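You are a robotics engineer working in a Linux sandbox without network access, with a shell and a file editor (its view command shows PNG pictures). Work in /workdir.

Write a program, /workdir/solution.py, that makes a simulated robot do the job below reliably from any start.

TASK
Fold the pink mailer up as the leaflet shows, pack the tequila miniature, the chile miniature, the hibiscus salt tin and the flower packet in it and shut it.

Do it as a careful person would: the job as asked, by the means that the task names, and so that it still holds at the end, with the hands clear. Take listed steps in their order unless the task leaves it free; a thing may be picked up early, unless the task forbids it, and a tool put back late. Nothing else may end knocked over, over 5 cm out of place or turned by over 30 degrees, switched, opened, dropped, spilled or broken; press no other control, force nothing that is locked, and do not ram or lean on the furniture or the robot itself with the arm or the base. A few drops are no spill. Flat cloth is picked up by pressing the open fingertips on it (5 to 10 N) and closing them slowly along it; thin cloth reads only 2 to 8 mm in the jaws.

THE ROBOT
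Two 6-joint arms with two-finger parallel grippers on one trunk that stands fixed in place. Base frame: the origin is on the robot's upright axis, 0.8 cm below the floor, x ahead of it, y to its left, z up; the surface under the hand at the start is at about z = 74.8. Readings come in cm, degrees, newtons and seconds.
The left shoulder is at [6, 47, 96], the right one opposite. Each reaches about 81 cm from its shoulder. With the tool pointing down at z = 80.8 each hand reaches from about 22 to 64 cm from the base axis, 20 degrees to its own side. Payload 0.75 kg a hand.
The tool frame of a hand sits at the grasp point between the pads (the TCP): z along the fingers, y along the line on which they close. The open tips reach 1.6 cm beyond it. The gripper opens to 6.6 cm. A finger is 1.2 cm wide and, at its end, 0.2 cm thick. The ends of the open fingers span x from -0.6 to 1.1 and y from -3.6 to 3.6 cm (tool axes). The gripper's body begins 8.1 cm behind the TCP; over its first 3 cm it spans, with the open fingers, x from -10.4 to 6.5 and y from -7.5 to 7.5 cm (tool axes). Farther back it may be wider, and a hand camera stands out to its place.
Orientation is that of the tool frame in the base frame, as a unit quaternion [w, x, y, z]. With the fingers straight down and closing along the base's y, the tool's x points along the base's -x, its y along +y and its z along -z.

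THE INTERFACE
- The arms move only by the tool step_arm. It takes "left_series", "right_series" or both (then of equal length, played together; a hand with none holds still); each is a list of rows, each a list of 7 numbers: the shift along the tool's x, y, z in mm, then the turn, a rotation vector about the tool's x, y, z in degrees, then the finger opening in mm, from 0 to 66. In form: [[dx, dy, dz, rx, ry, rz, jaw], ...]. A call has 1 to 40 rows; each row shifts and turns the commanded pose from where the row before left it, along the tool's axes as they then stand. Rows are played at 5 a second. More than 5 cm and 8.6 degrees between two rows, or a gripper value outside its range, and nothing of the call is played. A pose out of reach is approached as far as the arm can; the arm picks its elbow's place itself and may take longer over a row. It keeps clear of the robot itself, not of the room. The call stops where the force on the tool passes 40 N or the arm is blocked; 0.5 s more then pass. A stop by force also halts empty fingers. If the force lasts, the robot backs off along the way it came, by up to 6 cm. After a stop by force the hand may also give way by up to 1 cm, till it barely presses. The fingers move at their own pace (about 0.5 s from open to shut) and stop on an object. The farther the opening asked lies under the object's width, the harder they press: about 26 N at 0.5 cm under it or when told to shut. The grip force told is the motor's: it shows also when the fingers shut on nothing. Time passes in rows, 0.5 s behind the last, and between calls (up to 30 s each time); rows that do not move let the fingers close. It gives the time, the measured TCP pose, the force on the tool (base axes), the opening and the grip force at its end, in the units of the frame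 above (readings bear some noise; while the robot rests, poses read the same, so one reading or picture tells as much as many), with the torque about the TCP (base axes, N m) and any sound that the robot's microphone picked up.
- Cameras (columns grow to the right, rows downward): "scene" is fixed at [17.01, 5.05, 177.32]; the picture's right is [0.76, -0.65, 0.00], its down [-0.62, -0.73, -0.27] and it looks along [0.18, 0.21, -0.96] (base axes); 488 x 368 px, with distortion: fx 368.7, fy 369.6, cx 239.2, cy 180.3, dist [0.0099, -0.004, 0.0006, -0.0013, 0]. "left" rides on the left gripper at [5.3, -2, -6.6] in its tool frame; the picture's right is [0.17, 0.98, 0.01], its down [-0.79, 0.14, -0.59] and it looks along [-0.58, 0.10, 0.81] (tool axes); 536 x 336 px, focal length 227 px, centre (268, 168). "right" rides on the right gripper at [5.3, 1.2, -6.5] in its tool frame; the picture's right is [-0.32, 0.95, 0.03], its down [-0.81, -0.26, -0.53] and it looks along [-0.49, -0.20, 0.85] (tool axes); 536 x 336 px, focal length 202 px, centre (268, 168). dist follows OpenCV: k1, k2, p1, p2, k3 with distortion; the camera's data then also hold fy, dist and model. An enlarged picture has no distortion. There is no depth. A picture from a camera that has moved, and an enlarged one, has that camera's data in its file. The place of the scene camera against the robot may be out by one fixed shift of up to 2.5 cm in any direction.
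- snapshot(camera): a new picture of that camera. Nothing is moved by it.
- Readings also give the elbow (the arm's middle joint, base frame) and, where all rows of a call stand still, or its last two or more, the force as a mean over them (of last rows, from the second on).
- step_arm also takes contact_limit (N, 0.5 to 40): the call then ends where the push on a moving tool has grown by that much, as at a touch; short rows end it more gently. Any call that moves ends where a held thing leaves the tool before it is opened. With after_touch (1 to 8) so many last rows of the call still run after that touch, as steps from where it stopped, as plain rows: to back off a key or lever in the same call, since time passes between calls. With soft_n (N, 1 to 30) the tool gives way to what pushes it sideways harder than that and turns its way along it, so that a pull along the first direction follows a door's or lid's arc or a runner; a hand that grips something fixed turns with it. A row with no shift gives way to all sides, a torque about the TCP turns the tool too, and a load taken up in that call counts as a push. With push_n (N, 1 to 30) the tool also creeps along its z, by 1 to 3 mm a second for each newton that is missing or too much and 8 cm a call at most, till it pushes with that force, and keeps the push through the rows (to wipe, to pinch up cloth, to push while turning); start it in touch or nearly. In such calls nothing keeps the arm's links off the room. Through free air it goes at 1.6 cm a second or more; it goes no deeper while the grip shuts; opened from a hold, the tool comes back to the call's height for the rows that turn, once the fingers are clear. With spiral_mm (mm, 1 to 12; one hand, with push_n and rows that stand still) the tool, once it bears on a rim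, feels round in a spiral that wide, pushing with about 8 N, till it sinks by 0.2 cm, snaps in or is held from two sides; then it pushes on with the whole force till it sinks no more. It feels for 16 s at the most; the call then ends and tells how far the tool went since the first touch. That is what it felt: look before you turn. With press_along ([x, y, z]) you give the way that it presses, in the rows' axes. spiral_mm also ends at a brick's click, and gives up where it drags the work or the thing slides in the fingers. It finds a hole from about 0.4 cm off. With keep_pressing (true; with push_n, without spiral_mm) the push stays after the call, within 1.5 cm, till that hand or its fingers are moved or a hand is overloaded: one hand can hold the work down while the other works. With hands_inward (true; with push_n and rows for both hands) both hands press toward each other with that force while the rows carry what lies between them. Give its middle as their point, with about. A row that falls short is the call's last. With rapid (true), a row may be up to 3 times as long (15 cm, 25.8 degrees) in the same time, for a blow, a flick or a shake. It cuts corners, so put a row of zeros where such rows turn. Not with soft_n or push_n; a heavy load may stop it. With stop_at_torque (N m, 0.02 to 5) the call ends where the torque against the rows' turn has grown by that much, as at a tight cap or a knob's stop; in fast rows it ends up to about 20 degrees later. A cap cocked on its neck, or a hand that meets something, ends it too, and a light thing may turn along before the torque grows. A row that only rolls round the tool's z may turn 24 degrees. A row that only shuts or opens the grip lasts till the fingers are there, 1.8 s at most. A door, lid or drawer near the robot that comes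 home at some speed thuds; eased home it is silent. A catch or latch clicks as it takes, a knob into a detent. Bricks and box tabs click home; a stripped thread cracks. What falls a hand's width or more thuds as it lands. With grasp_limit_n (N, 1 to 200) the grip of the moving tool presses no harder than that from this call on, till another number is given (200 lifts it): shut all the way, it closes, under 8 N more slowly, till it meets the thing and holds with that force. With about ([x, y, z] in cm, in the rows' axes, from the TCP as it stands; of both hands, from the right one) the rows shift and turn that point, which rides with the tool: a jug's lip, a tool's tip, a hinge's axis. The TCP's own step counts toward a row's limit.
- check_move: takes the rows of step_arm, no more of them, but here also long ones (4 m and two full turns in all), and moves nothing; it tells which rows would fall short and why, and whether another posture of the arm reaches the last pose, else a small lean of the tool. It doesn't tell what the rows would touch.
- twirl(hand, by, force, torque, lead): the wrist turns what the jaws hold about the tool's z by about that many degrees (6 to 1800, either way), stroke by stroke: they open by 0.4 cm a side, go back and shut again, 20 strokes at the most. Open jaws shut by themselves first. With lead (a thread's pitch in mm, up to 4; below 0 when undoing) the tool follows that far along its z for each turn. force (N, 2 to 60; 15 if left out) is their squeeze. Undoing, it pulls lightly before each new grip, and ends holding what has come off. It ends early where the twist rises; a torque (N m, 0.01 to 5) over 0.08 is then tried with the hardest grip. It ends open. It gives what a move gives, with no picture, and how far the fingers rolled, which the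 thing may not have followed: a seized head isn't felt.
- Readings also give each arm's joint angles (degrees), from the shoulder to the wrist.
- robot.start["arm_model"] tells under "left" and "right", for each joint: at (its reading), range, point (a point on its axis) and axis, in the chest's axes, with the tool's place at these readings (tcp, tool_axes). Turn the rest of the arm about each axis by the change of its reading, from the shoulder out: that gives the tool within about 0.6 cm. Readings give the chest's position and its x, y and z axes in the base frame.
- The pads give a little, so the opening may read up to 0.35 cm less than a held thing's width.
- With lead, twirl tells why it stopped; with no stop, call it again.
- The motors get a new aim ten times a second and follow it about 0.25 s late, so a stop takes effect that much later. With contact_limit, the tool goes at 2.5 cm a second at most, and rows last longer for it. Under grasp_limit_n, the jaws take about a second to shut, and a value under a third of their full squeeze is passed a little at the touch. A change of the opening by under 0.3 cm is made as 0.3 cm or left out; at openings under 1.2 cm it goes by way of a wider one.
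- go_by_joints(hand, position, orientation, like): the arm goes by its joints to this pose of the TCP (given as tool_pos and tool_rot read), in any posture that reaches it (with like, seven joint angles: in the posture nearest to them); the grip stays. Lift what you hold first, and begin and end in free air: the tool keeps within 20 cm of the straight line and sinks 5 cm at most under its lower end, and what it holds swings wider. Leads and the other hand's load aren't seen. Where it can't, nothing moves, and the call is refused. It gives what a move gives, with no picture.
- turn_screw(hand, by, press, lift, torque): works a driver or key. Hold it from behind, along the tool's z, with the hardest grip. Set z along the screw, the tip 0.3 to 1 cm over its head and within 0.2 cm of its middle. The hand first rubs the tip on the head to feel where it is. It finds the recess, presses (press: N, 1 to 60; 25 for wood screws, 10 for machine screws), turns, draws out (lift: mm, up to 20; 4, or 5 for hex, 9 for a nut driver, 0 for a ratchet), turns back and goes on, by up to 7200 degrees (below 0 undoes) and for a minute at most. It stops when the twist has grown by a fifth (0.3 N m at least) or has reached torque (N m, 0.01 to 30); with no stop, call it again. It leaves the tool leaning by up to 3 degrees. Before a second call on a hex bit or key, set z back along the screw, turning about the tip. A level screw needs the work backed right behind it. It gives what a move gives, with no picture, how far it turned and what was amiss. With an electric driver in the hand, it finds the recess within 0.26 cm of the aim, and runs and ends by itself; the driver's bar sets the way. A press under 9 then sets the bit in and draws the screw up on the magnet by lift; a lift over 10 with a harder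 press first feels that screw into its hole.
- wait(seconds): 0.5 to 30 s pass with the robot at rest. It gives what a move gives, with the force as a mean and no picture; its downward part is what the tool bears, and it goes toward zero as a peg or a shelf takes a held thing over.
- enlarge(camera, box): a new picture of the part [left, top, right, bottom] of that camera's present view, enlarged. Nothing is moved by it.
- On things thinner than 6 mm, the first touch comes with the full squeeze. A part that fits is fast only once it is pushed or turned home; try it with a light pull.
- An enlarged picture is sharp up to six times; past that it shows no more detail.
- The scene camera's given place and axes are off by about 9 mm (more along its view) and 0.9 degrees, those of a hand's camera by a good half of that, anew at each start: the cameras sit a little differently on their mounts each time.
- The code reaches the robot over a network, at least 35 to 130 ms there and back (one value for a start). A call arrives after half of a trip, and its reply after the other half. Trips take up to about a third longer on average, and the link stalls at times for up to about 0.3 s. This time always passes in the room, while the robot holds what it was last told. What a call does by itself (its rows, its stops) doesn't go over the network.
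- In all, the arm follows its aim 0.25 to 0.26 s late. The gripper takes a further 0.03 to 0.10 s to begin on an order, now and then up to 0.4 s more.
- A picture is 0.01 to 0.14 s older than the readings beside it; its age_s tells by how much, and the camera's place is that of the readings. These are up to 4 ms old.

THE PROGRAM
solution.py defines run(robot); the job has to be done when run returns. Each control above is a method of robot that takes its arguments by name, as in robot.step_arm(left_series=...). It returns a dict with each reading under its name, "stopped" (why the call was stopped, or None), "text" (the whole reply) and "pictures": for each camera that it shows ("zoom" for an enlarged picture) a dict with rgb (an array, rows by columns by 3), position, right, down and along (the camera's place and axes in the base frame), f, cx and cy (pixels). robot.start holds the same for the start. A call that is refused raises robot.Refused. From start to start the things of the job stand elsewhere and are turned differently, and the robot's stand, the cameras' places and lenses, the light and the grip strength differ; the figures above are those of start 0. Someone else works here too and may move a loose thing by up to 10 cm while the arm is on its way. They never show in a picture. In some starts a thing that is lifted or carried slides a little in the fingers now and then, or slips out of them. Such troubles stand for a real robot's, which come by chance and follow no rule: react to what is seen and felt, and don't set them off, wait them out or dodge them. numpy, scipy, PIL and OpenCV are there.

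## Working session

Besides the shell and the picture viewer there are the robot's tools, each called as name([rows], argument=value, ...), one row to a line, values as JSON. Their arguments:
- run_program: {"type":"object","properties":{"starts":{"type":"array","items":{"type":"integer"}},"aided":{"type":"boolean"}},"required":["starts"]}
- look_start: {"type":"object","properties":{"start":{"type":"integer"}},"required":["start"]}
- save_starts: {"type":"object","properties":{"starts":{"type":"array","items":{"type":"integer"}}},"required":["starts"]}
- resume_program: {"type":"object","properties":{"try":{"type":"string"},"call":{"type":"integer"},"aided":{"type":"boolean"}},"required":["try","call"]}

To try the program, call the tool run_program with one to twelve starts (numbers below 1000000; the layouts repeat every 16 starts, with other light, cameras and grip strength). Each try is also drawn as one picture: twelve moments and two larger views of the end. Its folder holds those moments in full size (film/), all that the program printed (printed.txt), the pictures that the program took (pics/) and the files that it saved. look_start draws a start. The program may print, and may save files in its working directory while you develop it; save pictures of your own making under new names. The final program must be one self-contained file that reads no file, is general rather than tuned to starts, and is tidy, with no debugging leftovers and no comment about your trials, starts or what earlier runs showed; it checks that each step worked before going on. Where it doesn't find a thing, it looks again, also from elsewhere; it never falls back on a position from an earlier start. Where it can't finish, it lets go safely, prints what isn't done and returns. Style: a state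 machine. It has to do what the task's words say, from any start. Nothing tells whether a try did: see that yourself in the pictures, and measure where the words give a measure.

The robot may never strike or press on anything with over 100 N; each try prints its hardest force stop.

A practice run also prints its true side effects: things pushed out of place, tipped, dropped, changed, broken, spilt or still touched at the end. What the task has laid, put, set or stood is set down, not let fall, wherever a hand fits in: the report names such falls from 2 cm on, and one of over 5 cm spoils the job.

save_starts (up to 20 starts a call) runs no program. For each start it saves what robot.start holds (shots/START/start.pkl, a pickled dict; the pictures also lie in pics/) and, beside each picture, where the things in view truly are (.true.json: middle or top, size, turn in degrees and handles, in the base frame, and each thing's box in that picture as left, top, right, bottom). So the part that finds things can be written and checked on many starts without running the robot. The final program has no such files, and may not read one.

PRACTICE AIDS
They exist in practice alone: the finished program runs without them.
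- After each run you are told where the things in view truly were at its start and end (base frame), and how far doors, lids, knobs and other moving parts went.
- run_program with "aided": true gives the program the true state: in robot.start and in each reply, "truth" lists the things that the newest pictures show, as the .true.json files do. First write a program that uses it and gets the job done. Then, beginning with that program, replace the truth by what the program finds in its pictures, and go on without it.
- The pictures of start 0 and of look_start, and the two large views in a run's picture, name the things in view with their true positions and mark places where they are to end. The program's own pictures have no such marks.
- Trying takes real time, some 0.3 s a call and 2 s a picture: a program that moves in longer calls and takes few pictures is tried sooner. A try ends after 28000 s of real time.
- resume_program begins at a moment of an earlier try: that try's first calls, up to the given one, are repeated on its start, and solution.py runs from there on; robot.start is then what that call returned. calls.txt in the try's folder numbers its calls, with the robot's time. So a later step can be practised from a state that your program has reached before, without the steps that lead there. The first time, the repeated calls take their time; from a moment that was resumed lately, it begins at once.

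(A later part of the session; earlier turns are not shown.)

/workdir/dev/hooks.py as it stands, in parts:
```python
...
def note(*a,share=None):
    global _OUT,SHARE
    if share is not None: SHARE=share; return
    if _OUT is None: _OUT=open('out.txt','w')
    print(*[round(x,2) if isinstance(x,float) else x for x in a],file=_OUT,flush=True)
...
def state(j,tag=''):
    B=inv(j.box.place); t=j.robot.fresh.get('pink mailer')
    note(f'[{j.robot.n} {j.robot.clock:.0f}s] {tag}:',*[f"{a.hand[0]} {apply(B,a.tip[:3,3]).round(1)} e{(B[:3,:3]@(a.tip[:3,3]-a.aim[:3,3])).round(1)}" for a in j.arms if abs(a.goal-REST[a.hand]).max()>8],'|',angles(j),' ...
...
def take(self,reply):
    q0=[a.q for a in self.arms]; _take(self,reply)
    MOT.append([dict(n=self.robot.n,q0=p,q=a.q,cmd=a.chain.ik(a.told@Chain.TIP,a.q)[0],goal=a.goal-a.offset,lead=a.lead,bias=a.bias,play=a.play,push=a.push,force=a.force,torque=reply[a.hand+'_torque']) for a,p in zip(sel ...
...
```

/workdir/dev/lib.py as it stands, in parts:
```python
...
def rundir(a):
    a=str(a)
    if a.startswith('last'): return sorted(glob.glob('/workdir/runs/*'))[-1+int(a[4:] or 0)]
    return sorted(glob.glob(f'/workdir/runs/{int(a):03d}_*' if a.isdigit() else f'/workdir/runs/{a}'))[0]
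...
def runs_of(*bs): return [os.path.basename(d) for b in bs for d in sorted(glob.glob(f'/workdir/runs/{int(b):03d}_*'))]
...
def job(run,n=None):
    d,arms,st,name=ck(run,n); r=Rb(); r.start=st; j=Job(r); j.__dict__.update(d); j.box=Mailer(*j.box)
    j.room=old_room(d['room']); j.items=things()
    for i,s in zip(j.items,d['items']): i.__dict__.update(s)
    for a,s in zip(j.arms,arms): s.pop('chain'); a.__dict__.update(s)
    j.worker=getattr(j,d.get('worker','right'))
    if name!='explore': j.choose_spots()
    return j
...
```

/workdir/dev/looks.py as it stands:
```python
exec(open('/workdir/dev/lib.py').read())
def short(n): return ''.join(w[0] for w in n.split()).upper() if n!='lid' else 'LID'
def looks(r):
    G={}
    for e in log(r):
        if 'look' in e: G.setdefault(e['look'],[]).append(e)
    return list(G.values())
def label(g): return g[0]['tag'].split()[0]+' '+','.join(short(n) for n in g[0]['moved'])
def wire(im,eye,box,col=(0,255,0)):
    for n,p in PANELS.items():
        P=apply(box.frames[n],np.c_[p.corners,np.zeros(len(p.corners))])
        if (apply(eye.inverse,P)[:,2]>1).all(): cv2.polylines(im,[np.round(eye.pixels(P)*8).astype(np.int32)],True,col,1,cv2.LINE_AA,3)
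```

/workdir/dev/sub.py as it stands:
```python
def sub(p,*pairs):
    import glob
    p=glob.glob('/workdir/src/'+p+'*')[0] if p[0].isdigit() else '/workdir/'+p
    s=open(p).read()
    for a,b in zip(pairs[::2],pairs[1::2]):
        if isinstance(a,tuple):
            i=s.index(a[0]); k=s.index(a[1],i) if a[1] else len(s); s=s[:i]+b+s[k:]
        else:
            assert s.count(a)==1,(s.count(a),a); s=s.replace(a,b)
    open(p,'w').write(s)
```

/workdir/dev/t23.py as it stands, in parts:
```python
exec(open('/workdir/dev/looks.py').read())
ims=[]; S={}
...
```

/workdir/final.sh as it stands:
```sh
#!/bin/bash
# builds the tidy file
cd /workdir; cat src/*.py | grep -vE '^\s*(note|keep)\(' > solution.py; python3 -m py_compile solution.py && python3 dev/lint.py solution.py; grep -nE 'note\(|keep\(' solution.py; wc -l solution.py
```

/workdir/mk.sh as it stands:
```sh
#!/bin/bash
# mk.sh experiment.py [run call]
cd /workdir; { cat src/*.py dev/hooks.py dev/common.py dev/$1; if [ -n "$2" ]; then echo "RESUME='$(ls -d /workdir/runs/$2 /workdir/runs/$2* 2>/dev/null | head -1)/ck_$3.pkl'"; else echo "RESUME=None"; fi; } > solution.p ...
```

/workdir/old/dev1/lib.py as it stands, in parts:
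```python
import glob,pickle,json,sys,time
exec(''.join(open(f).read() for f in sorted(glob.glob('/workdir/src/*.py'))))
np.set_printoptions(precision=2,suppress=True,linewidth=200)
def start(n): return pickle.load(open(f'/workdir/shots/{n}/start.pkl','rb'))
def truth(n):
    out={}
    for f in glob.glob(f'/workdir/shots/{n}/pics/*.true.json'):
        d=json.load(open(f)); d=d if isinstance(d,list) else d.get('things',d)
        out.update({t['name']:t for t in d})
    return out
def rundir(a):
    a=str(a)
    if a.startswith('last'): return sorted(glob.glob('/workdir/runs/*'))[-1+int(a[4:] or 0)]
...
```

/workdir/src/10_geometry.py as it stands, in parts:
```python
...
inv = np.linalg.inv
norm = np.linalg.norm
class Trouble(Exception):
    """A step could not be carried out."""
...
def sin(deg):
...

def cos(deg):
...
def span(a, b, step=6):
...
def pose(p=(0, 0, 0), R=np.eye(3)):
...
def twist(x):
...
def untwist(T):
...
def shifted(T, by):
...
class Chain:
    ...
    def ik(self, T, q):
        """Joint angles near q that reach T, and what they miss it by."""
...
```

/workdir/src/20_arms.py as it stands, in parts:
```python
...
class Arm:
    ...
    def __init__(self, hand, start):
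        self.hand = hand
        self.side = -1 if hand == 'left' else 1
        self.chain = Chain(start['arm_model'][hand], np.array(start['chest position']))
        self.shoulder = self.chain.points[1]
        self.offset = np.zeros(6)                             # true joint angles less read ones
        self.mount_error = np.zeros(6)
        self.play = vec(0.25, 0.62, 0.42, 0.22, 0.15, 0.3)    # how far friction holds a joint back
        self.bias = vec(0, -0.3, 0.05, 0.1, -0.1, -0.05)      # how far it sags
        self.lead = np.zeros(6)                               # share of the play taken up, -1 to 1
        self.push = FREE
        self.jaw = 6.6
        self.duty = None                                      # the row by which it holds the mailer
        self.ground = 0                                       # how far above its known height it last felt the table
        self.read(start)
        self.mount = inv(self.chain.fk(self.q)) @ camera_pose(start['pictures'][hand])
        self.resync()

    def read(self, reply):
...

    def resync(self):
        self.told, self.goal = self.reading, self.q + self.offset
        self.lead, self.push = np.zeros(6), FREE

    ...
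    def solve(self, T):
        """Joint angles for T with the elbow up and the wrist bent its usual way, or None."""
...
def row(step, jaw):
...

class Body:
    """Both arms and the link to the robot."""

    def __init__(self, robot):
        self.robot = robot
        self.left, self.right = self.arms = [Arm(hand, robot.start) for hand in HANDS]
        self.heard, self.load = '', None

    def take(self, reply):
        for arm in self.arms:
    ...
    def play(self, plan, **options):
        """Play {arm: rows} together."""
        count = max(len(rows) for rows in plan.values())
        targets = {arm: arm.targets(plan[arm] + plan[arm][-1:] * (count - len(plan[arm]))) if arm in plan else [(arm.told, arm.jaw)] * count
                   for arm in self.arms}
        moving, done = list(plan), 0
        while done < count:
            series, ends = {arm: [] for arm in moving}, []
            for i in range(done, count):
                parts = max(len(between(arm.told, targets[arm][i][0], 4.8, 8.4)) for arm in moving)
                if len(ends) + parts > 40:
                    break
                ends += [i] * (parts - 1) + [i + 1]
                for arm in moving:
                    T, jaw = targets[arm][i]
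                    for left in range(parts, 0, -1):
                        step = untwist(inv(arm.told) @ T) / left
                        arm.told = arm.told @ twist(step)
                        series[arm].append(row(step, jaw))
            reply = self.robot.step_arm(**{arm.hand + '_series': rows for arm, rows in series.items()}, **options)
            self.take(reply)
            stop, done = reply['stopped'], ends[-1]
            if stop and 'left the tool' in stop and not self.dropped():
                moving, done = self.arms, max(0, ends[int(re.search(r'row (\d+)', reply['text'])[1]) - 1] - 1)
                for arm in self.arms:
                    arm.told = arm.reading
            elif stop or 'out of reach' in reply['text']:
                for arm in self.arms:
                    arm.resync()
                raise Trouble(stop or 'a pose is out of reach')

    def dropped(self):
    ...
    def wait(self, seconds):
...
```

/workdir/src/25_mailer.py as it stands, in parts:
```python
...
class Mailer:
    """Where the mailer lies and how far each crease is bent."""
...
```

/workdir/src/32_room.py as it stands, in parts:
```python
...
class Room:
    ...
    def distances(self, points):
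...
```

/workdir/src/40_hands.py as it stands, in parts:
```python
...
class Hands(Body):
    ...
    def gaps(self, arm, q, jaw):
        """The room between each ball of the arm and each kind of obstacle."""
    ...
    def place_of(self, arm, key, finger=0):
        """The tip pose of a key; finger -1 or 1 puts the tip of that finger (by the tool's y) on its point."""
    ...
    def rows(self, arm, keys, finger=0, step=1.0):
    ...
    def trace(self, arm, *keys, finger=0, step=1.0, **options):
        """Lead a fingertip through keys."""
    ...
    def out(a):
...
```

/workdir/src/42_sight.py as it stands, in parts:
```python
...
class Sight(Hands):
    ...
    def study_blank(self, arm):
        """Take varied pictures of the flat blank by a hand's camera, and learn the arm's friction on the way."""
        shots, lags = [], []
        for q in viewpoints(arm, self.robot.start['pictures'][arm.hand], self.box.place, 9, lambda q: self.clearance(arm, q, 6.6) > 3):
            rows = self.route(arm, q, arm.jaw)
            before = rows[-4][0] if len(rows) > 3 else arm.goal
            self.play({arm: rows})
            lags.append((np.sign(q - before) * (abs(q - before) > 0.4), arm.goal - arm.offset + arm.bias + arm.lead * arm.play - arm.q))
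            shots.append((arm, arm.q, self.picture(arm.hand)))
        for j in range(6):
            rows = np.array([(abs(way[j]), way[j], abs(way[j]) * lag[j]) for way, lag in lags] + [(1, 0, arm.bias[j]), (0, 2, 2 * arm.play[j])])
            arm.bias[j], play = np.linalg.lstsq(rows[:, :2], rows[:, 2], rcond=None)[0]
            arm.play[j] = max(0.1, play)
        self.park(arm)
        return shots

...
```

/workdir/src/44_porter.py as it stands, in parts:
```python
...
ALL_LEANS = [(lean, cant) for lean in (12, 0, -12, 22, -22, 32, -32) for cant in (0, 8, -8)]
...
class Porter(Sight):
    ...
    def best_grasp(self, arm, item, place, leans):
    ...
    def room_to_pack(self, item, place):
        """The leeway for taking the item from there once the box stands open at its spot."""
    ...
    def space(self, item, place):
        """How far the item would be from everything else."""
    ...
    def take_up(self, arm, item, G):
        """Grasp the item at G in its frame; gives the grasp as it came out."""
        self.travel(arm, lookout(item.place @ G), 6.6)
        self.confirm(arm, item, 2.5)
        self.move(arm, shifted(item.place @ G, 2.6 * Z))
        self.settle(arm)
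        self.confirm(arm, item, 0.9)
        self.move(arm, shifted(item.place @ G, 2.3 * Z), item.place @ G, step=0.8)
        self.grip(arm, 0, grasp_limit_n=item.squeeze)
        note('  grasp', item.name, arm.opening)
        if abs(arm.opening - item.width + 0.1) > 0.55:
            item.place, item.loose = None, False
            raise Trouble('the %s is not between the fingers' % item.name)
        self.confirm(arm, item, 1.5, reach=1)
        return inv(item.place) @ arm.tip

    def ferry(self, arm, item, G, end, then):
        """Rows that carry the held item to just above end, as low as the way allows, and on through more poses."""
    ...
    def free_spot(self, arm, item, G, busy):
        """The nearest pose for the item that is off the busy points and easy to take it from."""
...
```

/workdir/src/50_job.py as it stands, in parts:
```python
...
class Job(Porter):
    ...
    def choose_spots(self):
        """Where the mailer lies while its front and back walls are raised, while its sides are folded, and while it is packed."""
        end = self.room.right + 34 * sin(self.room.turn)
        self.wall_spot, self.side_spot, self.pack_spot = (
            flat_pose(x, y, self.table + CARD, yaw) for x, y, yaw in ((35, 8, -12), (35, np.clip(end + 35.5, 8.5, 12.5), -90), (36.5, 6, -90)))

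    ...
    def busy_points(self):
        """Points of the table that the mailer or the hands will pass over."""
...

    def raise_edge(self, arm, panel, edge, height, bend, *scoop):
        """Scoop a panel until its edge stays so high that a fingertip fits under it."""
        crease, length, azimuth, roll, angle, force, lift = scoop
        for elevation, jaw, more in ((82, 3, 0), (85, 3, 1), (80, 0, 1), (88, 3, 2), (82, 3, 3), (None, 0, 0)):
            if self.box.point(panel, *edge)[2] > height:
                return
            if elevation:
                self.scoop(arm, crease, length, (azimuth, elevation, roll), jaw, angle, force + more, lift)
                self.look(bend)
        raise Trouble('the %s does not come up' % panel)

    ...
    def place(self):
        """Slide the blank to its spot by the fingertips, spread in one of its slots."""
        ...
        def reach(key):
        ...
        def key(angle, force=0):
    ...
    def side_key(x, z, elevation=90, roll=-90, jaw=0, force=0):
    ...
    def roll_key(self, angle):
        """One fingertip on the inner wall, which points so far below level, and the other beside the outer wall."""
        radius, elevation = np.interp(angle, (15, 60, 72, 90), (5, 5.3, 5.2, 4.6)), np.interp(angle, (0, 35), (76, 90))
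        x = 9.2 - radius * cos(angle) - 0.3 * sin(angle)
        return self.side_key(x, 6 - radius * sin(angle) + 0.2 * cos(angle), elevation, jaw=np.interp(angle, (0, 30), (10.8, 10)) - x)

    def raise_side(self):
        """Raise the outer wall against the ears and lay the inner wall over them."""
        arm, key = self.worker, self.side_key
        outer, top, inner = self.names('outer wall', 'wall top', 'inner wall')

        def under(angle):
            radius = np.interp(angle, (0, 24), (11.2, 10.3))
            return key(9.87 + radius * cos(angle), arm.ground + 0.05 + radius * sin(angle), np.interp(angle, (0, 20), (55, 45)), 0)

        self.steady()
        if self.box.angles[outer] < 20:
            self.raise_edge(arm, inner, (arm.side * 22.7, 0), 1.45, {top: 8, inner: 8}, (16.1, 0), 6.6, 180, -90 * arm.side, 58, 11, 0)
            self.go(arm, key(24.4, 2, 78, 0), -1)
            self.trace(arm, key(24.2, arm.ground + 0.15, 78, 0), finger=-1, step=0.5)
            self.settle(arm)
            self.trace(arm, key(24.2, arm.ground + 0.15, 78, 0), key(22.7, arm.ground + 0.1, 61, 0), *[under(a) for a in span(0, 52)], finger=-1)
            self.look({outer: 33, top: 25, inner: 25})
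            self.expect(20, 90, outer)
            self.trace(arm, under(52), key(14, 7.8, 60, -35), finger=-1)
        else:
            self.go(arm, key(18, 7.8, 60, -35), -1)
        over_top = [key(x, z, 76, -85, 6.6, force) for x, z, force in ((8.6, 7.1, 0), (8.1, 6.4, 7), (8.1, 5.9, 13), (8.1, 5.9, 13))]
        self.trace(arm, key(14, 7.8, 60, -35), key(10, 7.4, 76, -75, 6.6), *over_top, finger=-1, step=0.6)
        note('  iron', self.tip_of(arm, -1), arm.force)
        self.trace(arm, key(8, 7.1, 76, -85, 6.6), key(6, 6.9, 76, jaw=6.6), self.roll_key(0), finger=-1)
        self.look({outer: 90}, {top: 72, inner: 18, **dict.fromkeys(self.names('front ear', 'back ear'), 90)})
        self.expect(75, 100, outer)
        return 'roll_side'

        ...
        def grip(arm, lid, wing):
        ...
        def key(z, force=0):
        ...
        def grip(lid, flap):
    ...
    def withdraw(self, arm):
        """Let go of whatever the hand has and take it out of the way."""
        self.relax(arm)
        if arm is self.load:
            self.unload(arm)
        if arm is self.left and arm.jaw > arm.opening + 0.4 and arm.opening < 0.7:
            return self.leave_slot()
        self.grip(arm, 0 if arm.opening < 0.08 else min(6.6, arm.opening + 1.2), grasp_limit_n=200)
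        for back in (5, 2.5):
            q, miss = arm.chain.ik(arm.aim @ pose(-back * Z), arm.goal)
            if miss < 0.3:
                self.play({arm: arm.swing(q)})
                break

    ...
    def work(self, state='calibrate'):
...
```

View /workdir/v/a.png

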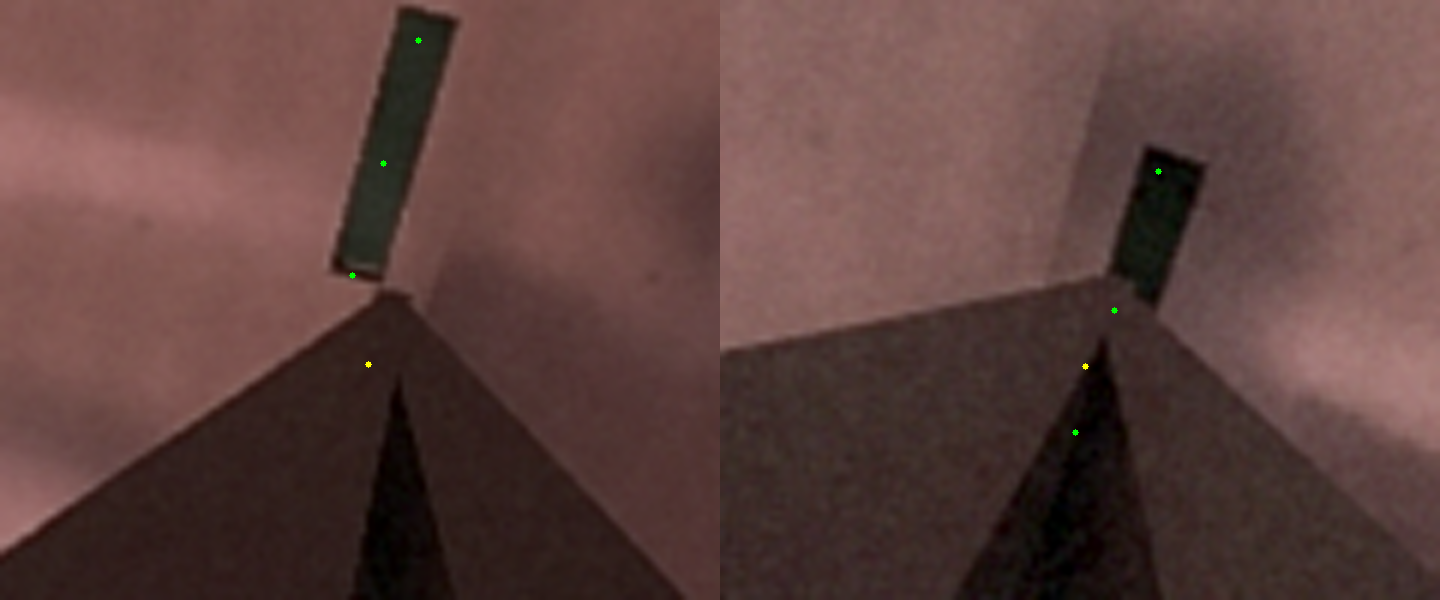

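```bash
cd /workdir && cat > /tmp/q.py <<'E'
exec(open('/workdir/dev/lib.py').read())
r='096_start240'; M=pickle.load(open(rundir(r)+'/mot.pkl','rb'))
for m in M:
    m=m[0]
    if m['n']<=21 or 140<m['n']<156: print(m['n'],'dq',(m['q']-m['q0']).round(1),'lag',m['cmd']-m['q'],'miss',(m['goal']-m['q'])[1:5])
for r in runs_of(96):
    j=job(r); print(r[9:],*[f'{a.play[1:5]} {a.bias[1:5]}' for a in j.arms])
E
python3 /tmp/q.py | sed 's/  */ /g'
```

```text
1 dq [-14.2 2.6 -2. 0.4 -3.8 -21.8] lag [-0.12 0.26 -0.86 0.01 0.46 -0.36] miss [-0.05 -0.5 -0.31 0.72]
3 dq [ 59.6 26.1 12.7 -47.3 -43.8 -165.1] lag [ 0.5 0.27 0.23 0.08 -0.22 -0.14] miss [-0.04 -0.25 0.21 0.03]
5 dq [-39.7 15.4 -15.9 100.9 3.4 30.7] lag [ 0.03 -0.18 -0.21 0.51 0.07 0.48] miss [-0.49 0.16 0.19 0.01]
7 dq [ 2.6 13.6 -29.4 -29. 37.5 32.8] lag [ 0.56 -0.37 0.86 0.3 -0.65 -0.11] miss [-0.68 1.22 0.43 -0.7 ]
9 dq [ 10.6 -31.9 31.5 -28.7 -21.8 0.6] lag [ 0.5 -0.8 0.31 0.08 -0.19 0.01] miss [ 0.12 -0.17 0.2 0.07]
11 dq [ 22.4 54.8 -82.4 -5.7 52. 70.6] lag [-0.06 -5.31 4.24 0.92 -3.2 0.8 ] miss [-5.63 4.6 1.04 -3.24]
13 dq [-51.2 -65.2 118.9 69.7 -67.5 4.5] lag [-1.11 -0.4 0.42 -0.05 0.23 -0.18] miss [ 0.52 -0.05 -0.37 0.48]
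15 dq [ 38.4 -1.9 4.3 -110.9 -17.9 124.4] lag [ 0.53 0.12 -0.08 -0.07 -0.36 0.71] miss [ 1.05 -0.55 0.03 -0.11]
17 dq [ 21. 49. -78. 21.4 51.2 17.7] lag [ 0.45 -0.33 -0.3 0.44 -0.21 0.42] miss [-0.65 0.07 0.12 -0.26]
19 dq [-36.5 -22.4 28.5 14.9 -9.3 8.9] lag [ 0.18 -1.01 0.41 0.31 -0.14 0.31] miss [-0.08 -0.07 -0.01 0.12]
21 dq [-27. -38.4 9.6 14.8 16.8 0.4] lag [-0.3 -0.21 0.35 -0.08 -0.26 0.05] miss [ 0.83 -0.36 -0.44 0.25]
142 dq [ 36.1 24.7 -31.7 -15.7 -3.3 17.5] lag [ 0.46 0.21 0.19 0.03 -0.72 0.35] miss [ 1.06 -0.32 -0.15 -0.01]
146 dq [ 0.2 2.4 0.1 -0.1 -2.7 0.8] lag [ 0.31 0.24 0.43 0.09 -0.56 0.09] miss [ 1.09 -0.28 -0.09 0.15]
147 dq [ 0. 0. -0. -0.2 0. 0.2] lag [-0.04 0.31 0.24 0.19 -0.41 -0.7 ] miss [ 1.08 -0.27 0.09 0.1 ]
148 dq [-0. 0. 0. 0.1 0. -0.1] lag [-0.1 0.29 0.12 0.39 -0.38 -0.88] miss [ 1.06 -0.31 0.02 0.05]
149 dq [ 0. 0. -0. -0.1 0.2 0.1] lag [-0.18 0.27 0.16 0.51 -0.55 -0.99] miss [ 1.04 -0.27 0.14 -0.11]
150 dq [ 0. 1. -0. 0. -1.4 -0.1] lag [-0.21 0.37 0.47 0.49 -0.31 -0.86] miss [ 0.84 -0.23 0.11 0.41]
151 dq [-0. 0.1 -0. 0.5 0.1 -0.6] lag [-0.17 0.29 0.5 -0.01 -0.4 -0.31] miss [ 0.77 -0.2 -0.39 0.32]
152 dq [ 0. -0.1 0.1 -0.3 -0.1 0.4] lag [ 0.02 -0.89 0.53 0.52 -0.51 -0.24] miss [ 0.06 -0.08 0.25 0.1 ]
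153 dq [-0. -1.2 -0.1 0. 1.8 -0. ] lag [ 0.05 -1.31 0.47 0.41 -0.61 -0.12] miss [-0.27 -0.03 0.22 -0.1 ]
236 [0.36 0.25 0.18 0.13] [-0.62 0.3 0.64 -0.28] [0.59 0.41 0.12 0.1 ] [ 0.06 -0.21 -0.03 -0.11]
237 [0.35 0.2 0.14 0.1 ] [-0.3 0.3 0.38 -0.23] [0.58 0.41 0.24 0.12] [-0.11 -0.07 -0.06 -0.04]
238 [0.41 0.19 0.14 0.1 ] [-0.5 0.36 0.23 -0.25] [0.56 0.31 0.19 0.1 ] [-0.38 0.29 -0.03 -0.22]
239 [0.43 0.2 0.21 0.1 ] [-0.55 0.28 0.59 -0.33] [0.66 0.44 0.11 0.12] [-0.05 -0.06 -0.1 -0.25]
240 [0.1 0.1 0.1 0.1] [-0.95 0.61 0.27 -0.61] [0.52 0.19 0.1 0.1 ] [-0.03 -0.14 -0.21 -0.27]
241 [0.46 0.33 0.21 0.1 ] [-0.36 0.27 0.3 -0.34] [0.55 0.33 0.1 0.1 ] [ 0.07 -0.31 0.2 -0.01]
242 [0.5 0.39 0.19 0.1 ] [-0.36 -0.01 0.39 -0.2 ] [0.61 0.42 0.26 0.11] [-0.09 -0.09 0.05 -0.12]
243 [0.38 0.32 0.1 0.15] [-0.35 -0.03 0.67 -0.09] [0.69 0.33 0.1 0.15] [-0.15 -0.17 -0.44 -0.08]
244 [0.45 0.16 0.1 0.1 ] [-0.64 0.25 0.58 -0.17] [0.62 0.25 0.1 0.1 ] [-0.09 0.01 -0.08 -0.15]
245 [0.41 0.34 0.1 0.1 ] [-0.34 0.05 0.48 -0.13] [0.75 0.61 0.1 0.19] [-0.25 -0.01 -0.12 -0.04]
246 [0.35 0.24 0.1 0.1 ] [-0.36 0.07 0.58 -0.09] [0.53 0.16 0.1 0.12] [-0.13 -0.11 0.12 0. ]
247 [0.33 0.17 0.1 0.1 ] [-0.54 0.23 0.62 -0.19] [0.54 0.27 0.12 0.11] [-0.23 0.03 -0.32 -0.21]
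```

```bash
cd /workdir && grep -n "def viewpoints" -A28 src/30_blank.py; cat > /tmp/q.py <<'E'
exec(open('/workdir/dev/lib.py').read())
R=[]
for r in runs_of(84,91,93,96):
    M=pickle.load(open(rundir(r)+'/mot.pkl','rb'))
    for mm in M:
        for k,m in enumerate(mm):
            if abs(m['q']-m['q0']).max()>15 and norm(m['push'])==0: R.append((abs(m['cmd']-m['q'])[:3].max(),r,m['n'],k,m['q'],m['q']-m['q0'],m['cmd']-m['q']))
R.sort(key=lambda x:-x[0]); print(len(R),sum(x[0]>2 for x in R),sum(x[0]>2 and x[2]<42 for x in R),sum(x[2]<42 for x in R))
for x in R[:22]: print(x[1][:3],x[1][9:],x[2],x[3],x[4].round(0)[:5],x[5].round(0),x[6].round(1)[:5])
E
python3 /tmp/q.py | sed 's/  */ /g'
```

```text
118:def viewpoints(arm, picture, blank, count, clear):
119-    """Varied postures from which the hand's camera sees much of the blank's rim."""
120-    rng, options = np.random.default_rng(1), []
121-    rows, columns = picture['rgb'].shape[:2]
122-    for _ in range(1500):
123-        p = vec(rng.uniform(28, 44), rng.uniform(0, 32) if arm.side < 0 else rng.uniform(-14, 14), blank[2, 3] + rng.uniform(7, 20))
124-        R = rot(Z * heading(p - arm.shoulder)) @ rot(X * rng.uniform(-35, 35)) @ rot(Y * rng.uniform(-40, 15)) @ DOWN @ rot(Z * rng.uniform(-160, 160))
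125-        at = pixels(picture, apply(inv(pose(p, R) @ arm.mount) @ blank, RIM))
126-        if ((at > 10) & (at < [columns - 10, rows / 2])).all(1).sum() > 95:
127-            q = arm.solve(pose(p, R))
128-            if q is not None and q[4] > 20 and q[2] > 25 and abs(q[3]) < 65 and abs(q[5]) < 165 and clear(q):
129-                options.append(q)
130-                if len(options) == 80:
131-                    break
132-    if len(options) < count:
133-        raise Trouble('the %s hand cannot look at the mailer' % arm.hand)
134-    options = np.array(options)
135-    scaled = options / options.std(0)
136-    chosen = [int(np.argmin(options[:, 5]))]
137-    while len(chosen) < count:
138-        chosen.append(int(np.argmax(norm(scaled[:, None] - scaled[chosen], axis=2).min(1))))
139-    return sorted(options[chosen], key=lambda q: q[5])
140-
141-
142-def weight_of(information):
143-    floor = np.diag(vec(0.04, 0.04, 0.04, 0.05, 0.05, 0.05) ** 2)
144-    return np.linalg.cholesky(inv(inv(information + 1e-6 * np.eye(6)) + floor)).T
145-
146-
3710 33 17 864
096 237 306 1 [ 39. 32. 121. 82. 25.] [ -7. 1. 9. 66. -4. -68.] [ 4. -7.8 -4.3 2. 4.8]
096 240 11 0 [ 63. 63. 22. -9. 115.] [ 22. 55. -82. -6. 52. 71.] [-0.1 -5.3 4.2 0.9 -3.2]
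084 204 175 0 [39. 48. 78. 22. 48.] [ -7. -5. 13. 25. -14. -23.] [ 4.1 -0.2 -5.2 -13.9 6.5]
084 204 372 1 [60. 64. 39. -2. 80.] [ 2. 14. -22. -9. 19. 6.] [-0.1 -2.2 4.7 0.3 -2.9]
093 229 28 1 [ 73. 61. 24. -33. 87.] [ 18. 27. -64. -31. 57. 22.] [ 0.1 -1.9 4.4 -0.4 -2.2]
084 204 13 0 [ 63. 61. 22. -9. 114.] [ 20. 41. -77. 24. 39. 45.] [ 0.2 -3.3 4.4 0.9 -2.9]
084 201 7 0 [ 63. 60. 23. -9. 113.] [ 24. 25. -62. -36. 36. 112.] [ 0.2 -2.2 3.4 0.5 -1.9]
096 236 583 1 [42. 38. 58. 12. 83.] [-10. 55. -44. 13. -7. 63.] [-0.3 1.9 -3.3 -0.3 1.4]
091 216 28 1 [53. 67. 27. 35. 69.] [ 10. 28. -37. 6. -20. 50.] [ 0.2 -1.7 3.2 0.4 -1.3]
091 220 15 0 [ 63. 64. 32. -32. 92.] [ 48. 53. -73. -74. 28. 27.] [-0.2 -1.8 2.9 0.6 -1.4]
084 205 11 0 [ 64. 59. 24. -9. 113.] [ 43. 46. -73. -31. 32. 77.] [-0.3 -1.7 2.9 0.3 -1.8]
084 209 304 1 [62. 67. 29. -4. 81.] [ 2. 14. -24. -9. 20. 5.] [-0.1 -0.7 2.8 0.5 -1.7]
084 205 28 1 [ 73. 60. 28. -34. 84.] [ 16. 36. -79. -53. 59. 2.] [ 0.1 -1.3 2.7 -0.3 -1.5]
091 219 26 1 [ 74. 60. 26. -34. 86.] [ 17. 12. -33. -62. 46. 29.] [-0. -1.1 2.6 -0.1 -1.5]
096 247 141 0 [40. 48. 74. 14. 51.] [ -4. -5. 10. 15. -11. -12.] [ 1.3 -0.6 -2.5 -4.2 4.5]
096 243 527 1 [45. 35. 63. 8. 75.] [ -8. 52. -38. 11. -12. 65.] [-0.1 1.7 -2.5 -0.6 0.7]
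091 217 535 1 [63. 64. 36. -9. 82.] [ 24. 27. -60. 2. 43. 38.] [-0.5 -1.6 2.5 -0.1 -1.7]
096 237 445 1 [ 65. 47. 64. -13. 64.] [ 26. 5. -26. 4. 14. -40.] [-0.3 0.8 -2.4 0.8 0.9]
096 239 13 0 [ 63. 60. 24. -9. 113.] [ 23. 46. -91. 5. 45. 36.] [ 0.3 -1.7 2.3 0.9 -1.6]
096 244 535 1 [41. 40. 53. 14. 83.] [-10. 56. -48. 14. -3. 63.] [ 0.1 1.3 -2.3 -0.7 0.9]
096 243 508 1 [ 66. 47. 63. -15. 64.] [ 32. 2. -20. -5. 3. -88.] [ 0.4 1.5 -2.3 0.1 1.3]
096 240 26 1 [ 73. 60. 25. -34. 87.] [ 17. 12. -34. -61. 46. 28.] [ 0. -0.8 2.3 -0.3 -1.3]
```

```bash
cd /workdir && cat > /tmp/q.py <<'E'
exec(open('/workdir/dev/looks.py').read())
def under(j,angle,az=180):
    radius = np.interp(angle, (0, 24), (11.2, 10.3))
    return j.side_key(9.87 + radius * cos(angle), 0.1 + radius * sin(angle), np.interp(angle, (0, 20), (55, 45)), 0)
for r in runs_of(91,96):
    G=[g for g in looks(r) if g[0]['tag'].startswith('raise_edge')]; out=[]
    j=job(r)
    for arm in j.arms:
        g=[g for g in G if arm.hand+' inner wall' in g[0]['moved']]
        if not g: continue
        j.box=Mailer(*g[-1][0]['fit']); key=j.side_key
        arm.goal=arm.reach(j.place_of(arm,key(24.2,.15,78,0),-1))
        Q=np.array([x[0] for x in j.rows(arm,[key(24.2,.15,78,0),key(22.7,.1,61,0)]+[under(j,a) for a in span(0,52)],-1)])
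        out.append(f'{arm.hand[0]} {j.box.state[:3].round(1)} q4min {Q[:,4].min():.0f}@{Q[:,4].argmin()} dq3 {abs(np.diff(Q[:,3])).max():.0f}')
    print(r[9:],*out)
E
python3 /tmp/q.py | sed 's/  */ /g'; sed -n '305,307p' runs/096_start237/calls.txt | cut -c1-200
```

```text
212 l [ 35.6 9. -90.9] q4min 27@0 dq3 13 r [ 35.5 9.5 -92.1] q4min 23@3 dq3 19
213 l [ 35.8 8.8 -91.2] q4min 27@0 dq3 13 r [ 35.6 9.3 -91.8] q4min 23@3 dq3 19
214 l [ 36.2 8.6 -87.4] q4min 25@0 dq3 15 r [ 36. 9.1 -89.5] q4min 26@3 dq3 17
215 l [ 35.2 8.7 -88.2] q4min 24@0 dq3 15 r [ 35.1 9.3 -90. ] q4min 25@3 dq3 18
216 l [ 36.4 8.8 -89.4] q4min 27@0 dq3 14 r [ 36.2 9.3 -90.6] q4min 25@3 dq3 17
217 l [ 36.7 9. -88.9] q4min 27@0 dq3 14 r [ 36. 9.5 -90.9] q4min 25@3 dq3 18
218 l [ 35.8 8.9 -91.6] q4min 28@0 dq3 13 r [ 35.6 9. -92.7] q4min 23@3 dq3 20
219 l [ 36.1 8.9 -89.8] q4min 27@0 dq3 14 r [ 35.6 9.2 -90.9] q4min 24@3 dq3 18
220 l [ 36.1 13.2 -88.7] q4min 25@0 dq3 13 r [ 36. 13.5 -90.3] q4min 25@3 dq3 17
221 l [ 36.2 7.8 -90.1] q4min 25@0 dq3 15 r [ 35.9 8. -91. ] q4min 24@2 dq3 19
222 l [ 36.1 9.1 -89.6] q4min 26@0 dq3 14 r [ 35.9 9.6 -91.3] q4min 24@3 dq3 19
223 l [ 35.6 12.3 -90.2] q4min 26@0 dq3 13 r [ 35.5 12.8 -91.1] q4min 23@3 dq3 19
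236 l [ 35.8 12. -90.8] q4min 27@0 dq3 13 r [ 35.2 12.8 -91.9] q4min 22@3 dq3 20
237 l [ 36. 8.7 -89.5] q4min 24@0 dq3 15 r [ 35.2 9.2 -91.8] q4min 22@2 dq3 20
238 l [ 35.7 9.3 -89.8] q4min 26@0 dq3 14 r [ 35.7 9.3 -90.5] q4min 24@3 dq3 18
239 l [ 35.9 13.1 -89.9] q4min 26@0 dq3 13 r [ 35.8 13.4 -90.8] q4min 24@3 dq3 18
240
241 l [ 35.7 12.9 -88.9] q4min 27@0 dq3 12 r [ 35.6 13.4 -91.2] q4min 24@4 dq3 17
242 l [ 36.1 8.2 -88.9] q4min 27@0 dq3 14 r [ 35.8 8.8 -89.2] q4min 27@3 dq3 16
243 l [ 36. 8.8 -91.6] q4min 27@0 dq3 13 r [ 35.4 9.4 -93. ] q4min 21@3 dq3 21
244 l [ 35.8 13. -90.7] q4min 28@0 dq3 12 r [ 35.7 13.3 -91.1] q4min 24@3 dq3 18
245 l [ 35.9 8.6 -89.7] q4min 26@0 dq3 14 r [ 35.2 9.2 -90.3] q4min 24@3 dq3 18
246 l [ 36.4 8.6 -90.8] q4min 28@0 dq3 13 r [ 36.5 9.4 -91.8] q4min 24@3 dq3 18
247 l [ 36.8 8.9 -88.4] q4min 26@0 dq3 14 r [ 36.2 9.2 -89.6] q4min 26@3 dq3 17
305 540.4 s step_arm
306 542.4 s step_arm
307 543.4 s step_arm
```

```bash
cd /workdir && grep -A14 "^aside flower" runs/096_start240/out.txt | cut -c1-120 | head -16; cat > /tmp/q.py <<'E'
exec(open('/workdir/dev/looks.py').read())
r='096_start240'; n=min(int(l.split()[4][:-1]) for l in open(rundir(r)+'/out.txt') if l.startswith('=== clear'))
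j=job(r,n); item=j.items[3]; arm=j.left
print('room_to_pack',j.room_to_pack(item,item.place),'busy',item.distances(j.busy_points()).min())
room,G=j.best_grasp(arm,item,item.place,ALL_LEANS); end=j.free_spot(arm,item,G,j.busy_points())
for T in (item.place,end):
    q=arm.solve(T@G); print(q,{k:round(float(v.min()),1) for k,v in j.gaps(arm,q,4.4).items()},j.space(item,T))
arm.goal=arm.solve(item.place@G); t=time.time()
try: print(len(j.ferry(arm,item,G,end,[])))
except Trouble as e: print(e,time.time()-t)
print(arm.chain.low,arm.chain.high)
E
python3 /tmp/q.py | sed 's/  */ /g'
```

```text
aside flower packet [ 60.7   42.03 -13.  ] 1.9
  to [ 59.5  43.  -73. ]
  confirm flo 0.76 [-0.3 -0.1 -4. ]
  confirm flo 0.75 [-0.1  0.1  2. ]
  grasp flower packet 4.59
  confirm flo 0.75 [-1.1 -0.2  2. ]
TROUBLE clear there is no clear way for the flower packet
[79] recover:  | [-0.   0.1  0.2] 0.81 | err -0.06 +0.03 +0.2 
[83] recover:  | [ 0.  -0.1 -0.2] 0.81 | err -0.03 -0.04 +0.1 
aside hibiscus salt tin [53.8 -7.1  0. ] 2.85
  to [ 55.  -12.5   0. ]
  confirm hib 0.87 [-0.1  0.1  0. ]
  confirm hib 0.74 [0. 0. 0.]
  grasp hibiscus salt tin 4.77
  confirm hib 0.75 [0.  0.1 0. ]
room_to_pack -9.0 busy 2.767122970279575
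[ 4.55 45.71 77.47 2.47 45.01 -10.06] {'hand': 58.9, 'own arm': 23.4, 'mailer': 5.3, 'table': 0.4, 'room': 3.8, 'tequila miniature': 54.7, 'chile miniature': 22.7, 'hibiscus salt tin': 40.8, 'flower packet': -0.1} 5.172605152649352
[ -0.04 48.42 71.99 13.7 56.81 -80.34] {'hand': 61.1, 'own arm': 23.1, 'mailer': 4.7, 'table': 0.4, 'room': 0.8, 'tequila miniature': 57.0, 'chile miniature': 22.4, 'hibiscus salt tin': 41.9, 'flower packet': -0.5} 6.689596832465299
8
[-172. -101. 22. -172. -102. -172.] [172. 67. 175. 172. 123. 172.]
```

```bash
cd /workdir && cat > dev/x33.py <<'E'
def experiment(j,name):
    a=j.left; r=j.robot
    def go(rows,tag):
        x=r.step_arm(left_series=rows,right_series=[[0,0,0,0,0,0,0]]*len(rows)); j.take(x); note(tag,x['clock'],untwist(inv(T0)@a.reading),x['stopped'])
    T0=a.reading; note('told-reading',untwist(inv(T0)@a.told))
    go([[0,0,0,0,0,0,13]]*2,'open')
    go([[0,0,-10,0,0,0,13]]*2+[[0,0,10,0,0,0,13]]*1,'back 2, forth 1')
    go([[0,0,-10,0,0,0,13]]*5+[[0,0,10,0,0,0,13]]*3,'back 5, forth 3')
    go([[0,0,0,0,0,0,13]]*2,'still')
    go([[0,0,-10,0,0,0,13]]*3,'back 3')
    go([[0,0,0,0,0,0,13]]*2,'still')
    go([[0,0,10,0,0,0,13]]*2,'forth 2')
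E
./mk.sh x33.py 096_start237 555
```

```text
(no output)
```

resume_program(try="096_start237", call=555, aided=true)

```text
start 237: the program ran to its end; ended at 944 s after 7 calls; force stops 1, the hardest at 53 N; side effects: kit box right dust is still touched; picture: runs/097_start237/film.png
truly, at the start (base frame, cm): pink mailer middle [48.4, 13.2, 73.4], turned 38.0 degrees; tequila miniature middle [31.2, -11.7, 74.1], turned 154.0 degrees; pink mailer inside top [48.1, 13.5, 73.5], turned 38.0 degrees; chile miniature middle [51.3, 44.8, 74.1], turned -52.0 degrees; hibiscus salt tin middle [51.3, -16.3, 74.1], turned -93.0 degrees; flower packet middle [36.2, 45.8, 74.1], turned 24.0 degrees; pink mailer lid middle [37.4, 27.1, 73.4], turned to -0.0 degrees (shut 90.0, open 0.0); pink mailer tuck flap middle [32.2, 33.8, 73.4], turned to -0.0 degrees (shut 90.0, open 0.0); pink mailer right lid wing middle [46.0, 34.0, 73.4], turned to 0.0 degrees (shut 90.0, open 0.0); pink mailer back wall middle [42.8, 20.2, 73.4], turned to -0.0 degrees (shut 90.0, open 0.0); pink mailer left lid wing middle [28.7, 20.4, 73.4], turned to 0.0 degrees (shut 90.0, open 0.0); pink mailer right back ear middle [52.5, 27.6, 73.4], turned to 0.0 degrees (shut 90.0, open 0.0); pink mailer left back ear middle [33.4, 12.6, 73.4], turned to 0.0 degrees (shut 90.0, open 0.0); pink mailer left inner wall middle [32.9, 1.1, 73.4], turned to 0.0 degrees (shut 90.0, open 0.0); pink mailer left wall top middle [35.5, 3.1, 73.4], turned to 0.0 degrees (shut 90.0, open 0.0); pink mailer left outer wall middle [38.2, 5.2, 73.4], turned to -0.0 degrees (shut 90.0, open 0.0)
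truly, at the end (base frame, cm): pink mailer middle [35.5, 6.3, 73.4], turned -90.0 degrees; chile miniature middle [35.8, 9.4, 74.4], turned -89.0 degrees; hibiscus salt tin middle [35.5, 3.1, 76.3], turned -91.0 degrees; flower packet middle [35.9, 9.7, 76.2], turned -89.0 degrees; pink mailer right lid wing middle [35.4, -2.5, 81.7], turned to 88.0 degrees (shut 90.0, open 0.0); pink mailer right wall top middle [35.5, -3.2, 79.4], turned to 92.4 degrees (shut 90.0, open 0.0); pink mailer left lid wing middle [35.4, 15.1, 81.7], turned to 87.9 degrees (shut 90.0, open 0.0); pink mailer right inner wall middle [35.5, -2.8, 76.4], turned to 87.0 degrees (shut 90.0, open 0.0); pink mailer right outer wall middle [35.5, -3.5, 76.4], turned to 89.6 degrees (shut 90.0, open 0.0); pink mailer left inner wall middle [35.5, 15.5, 76.5], turned to 94.4 degrees (shut 90.0, open 0.0); pink mailer right back ear middle [38.7, -3.2, 76.2], turned to 89.5 degrees (shut 90.0, open 0.0); pink mailer lid middle [37.0, 6.3, 83.3], turned to 47.1 degrees (shut 90.0, open 0.0); pink mailer front wall middle [29.6, 6.3, 76.4], turned to 89.4 degrees (shut 90.0, open 0.0); pink mailer tuck flap middle [30.7, 6.3, 88.9], turned to -1.1 degrees (shut 90.0, open 0.0); pink mailer back wall middle [41.3, 6.3, 76.4], turned to 91.3 degrees (shut 90.0, open 0.0)
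truly, parts that move: pink mailer lid turns from 90 (shut) to 0 (open) degrees: -0 at the start, -22.2 to 47.1 on the way, 47.1 at the end; pink mailer tuck flap turns from 90 (shut) to 0 (open) degrees: -0 at the start, -10.5 to 9.7 on the way, -1.1 at the end; pink mailer right lid wing turns from 90 (shut) to 0 (open) degrees: 0 at the start, -0.8 to 88.1 on the way, 88 at the end; pink mailer back wall turns from 90 (shut) to 0 (open) degrees: -0 at the start, -0 to 143.4 on the way, 91.3 at the end; pink mailer left lid wing turns from 90 (shut) to 0 (open) degrees: 0 at the start, -2.1 to 89.9 on the way, 87.9 at the end; pink mailer right back ear turns from 90 (shut) to 0 (open) degrees: 0 at the start, -16.4 to 140.8 on the way, 89.5 at the end; pink mailer left back ear turns from 90 (shut) to 0 (open) degrees: 0 at the start, -16.4 to 139.4 on the way, 89.5 at the end; pink mailer left inner wall turns from 90 (shut) to 0 (open) degrees: 0 at the start, 0 to 111.6 on the way, 94.4 at the end
```

```bash
cd /workdir && cut -c1-260 $(ls -d runs/* | tail -1)/out.txt
```

```text
told-reading [ 0.5   0.53 -0.06 -0.63  0.98  0.47]
open 937.3 [ 0.2   0.23  0.09 -0.61  0.12  0.08] None
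back 2, forth 1 938.5 [ 0.6   0.41 -0.93 -0.87  0.16  1.01] None
   >> 558 left hand out of reach, approached as far as the arm can: row 3 (row 3: the arm would meet the robot's body; short by 0.9 cm and 0.0 degrees)
back 5, forth 3 939.7 [ 0.67  0.47 -2.55 -1.04  0.31  0.7 ] None
still 940.7 [ 0.66  0.48 -2.58 -1.04  0.31  0.7 ] None
   >> 560 left hand out of reach, approached as far as the arm can: row 1 (row 1: the arm would meet the robot's body; short by 1.0 cm and 0.0 degrees)
back 3 941.5 [ 0.66  0.48 -2.58 -1.04  0.31  0.7 ] None
still 942.5 [ 0.66  0.48 -2.58 -1.04  0.31  0.7 ] None
forth 2 943.5 [ 0.62  0.56 -1.26 -0.92  0.17  1.17] None
```

```bash
cd /workdir && python3 - <<'E'
exec(open('/workdir/dev/sub.py').read())
sub('20', """            series, ends = {arm: [] for arm in moving}, []
""", """            series, told, ends = {arm: [] for arm in moving}, {arm: [arm.told] for arm in moving}, []
""", """                        series[arm].append(row(step, jaw))
""", """                        series[arm].append(row(step, jaw))
                        told[arm].append(arm.told)
""", """                moving, done = self.arms, max(0, ends[int(re.search(r'row (\\d+)', reply['text'])[1]) - 1] - 1)
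""", """                moving, done = self.arms, max(0, ends[last_row(reply) - 1] - 1)
""", """            elif stop or 'out of reach' in reply['text']:
                for arm in self.arms:
                    arm.resync()
                raise Trouble(stop or 'a pose is out of reach')
""", """            elif stop:
                for arm in self.arms:
                    arm.resync(arm.reading)
                raise Trouble(stop)
            elif 'out of reach' in reply['text']:
                for arm in moving:
                    arm.resync(approached(arm.hand, told[arm], reply))
                raise Trouble('a pose is out of reach')
""", """    def resync(self):
        self.told, self.goal = self.reading, self.q + self.offset
""", """    def resync(self, told):
        self.told, self.goal = told, self.q + self.offset
""", """        self.resync()
""", """        self.resync(self.reading)
""", """class Body:
""", """def last_row(reply):
    return int(re.search(r'row (\\d+)', reply['text'])[1])


def approached(hand, poses, reply):
    \"\"\"The commanded pose after a call through these poses that ended at a row out of reach.\"\"\"
    before, after = poses[last_row(reply) - 1], poses[last_row(reply)]
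    step = untwist(inv(before) @ after)
    short = re.search(hand + r' hand out of reach.*short by ([\\d.]+) cm and ([\\d.]+)', reply['text'])
    share = max(float(short[1]) / (norm(step[:3]) + 0.01), float(short[2]) / (norm(step[3:]) + 0.1)) if short else 0
    return before @ twist(step * max(0, 1 - share))


class Body:
""")
sub('42', """            self.play({arm: rows})
            lags.append((np.sign(q - before) * (abs(q - before) > 0.4), arm.goal - arm.offset + arm.bias + arm.lead * arm.play - arm.q))
""", """            self.play({arm: rows + rows[-1:] * 5})
            lag = arm.goal - arm.offset + arm.bias + arm.lead * arm.play - arm.q
            lags.append((np.sign(q - before) * (abs(q - before) > 0.4) * (abs(lag).max() < 1.6), lag))
""")
sub('44', """        self.grip(arm, 0, grasp_limit_n=item.squeeze)
        note('  grasp', item.name, arm.opening)
""", """        self.grip(arm, 0, grasp_limit_n=item.squeeze)
        self.wait(1.5)
        note('  grasp', item.name, arm.opening)
""")
sub('50', "(36.5, 6, -90)", "(38, 6, -90)",
"""            self.trace(arm, key(24.2, arm.ground + 0.15, 78, 0), key(22.7, arm.ground + 0.1, 61, 0), *[under(a) for a in span(0, 52)], finger=-1)
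""", """            self.trace(arm, key(24.2, arm.ground + 0.15, 78, 0), key(22.7, arm.ground + 0.1, 61, 0), under(0), finger=-1, step=0.25)
            self.trace(arm, *[under(a) for a in span(0, 52)], finger=-1)
""", """        for back in (5, 2.5):
            q, miss = arm.chain.ik(arm.aim @ pose(-back * Z), arm.goal)
            if miss < 0.3:
""", """        least = min(0.5, self.gaps(arm, arm.goal, arm.jaw)['room'].min())
        for T in (arm.aim @ pose(-5 * Z), arm.aim @ pose(-2.5 * Z), shifted(arm.aim, 4 * Z)):
            q, miss = arm.chain.ik(T, arm.goal)
            if miss < 0.3 and self.gaps(arm, q, arm.jaw)['room'].min() > least - 0.3:
""")
E
grep -rhoE "(left|right) hand out of reach.*" runs/*/out.txt | sed -E 's/[0-9]+(\.[0-9]+)?/N/g' | sort | uniq -c | sort -rn | cut -c1-250 | head -8
grep -n "def span" -A4 src/10_geometry.py; ./final.sh; cat > dev/x31.py <<'E'
def experiment(j,name):
    j.work(name)
STOP='explore'
E
./mk.sh x31.py
```

```text
     24 left hand out of reach, approached as far as the arm can: row N (row N: the arm would meet the robot's body; short by N cm and N degrees)
      8 right hand out of reach, approached as far as the arm can: row N (row N: the arm would meet the other arm; short by N cm and N degrees)
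      1 left hand out of reach, approached as far as the arm can: row N (row N: the arm would meet the other arm; short by N cm and N degrees)
66:def span(a, b, step=6):
67-    return np.linspace(a, b, math.ceil(abs(b - a) / step) + 1)
68-
69-
70-def rot(turn):
unused function run
unused global run
attribute box ravel 1362
2303 solution.py
```

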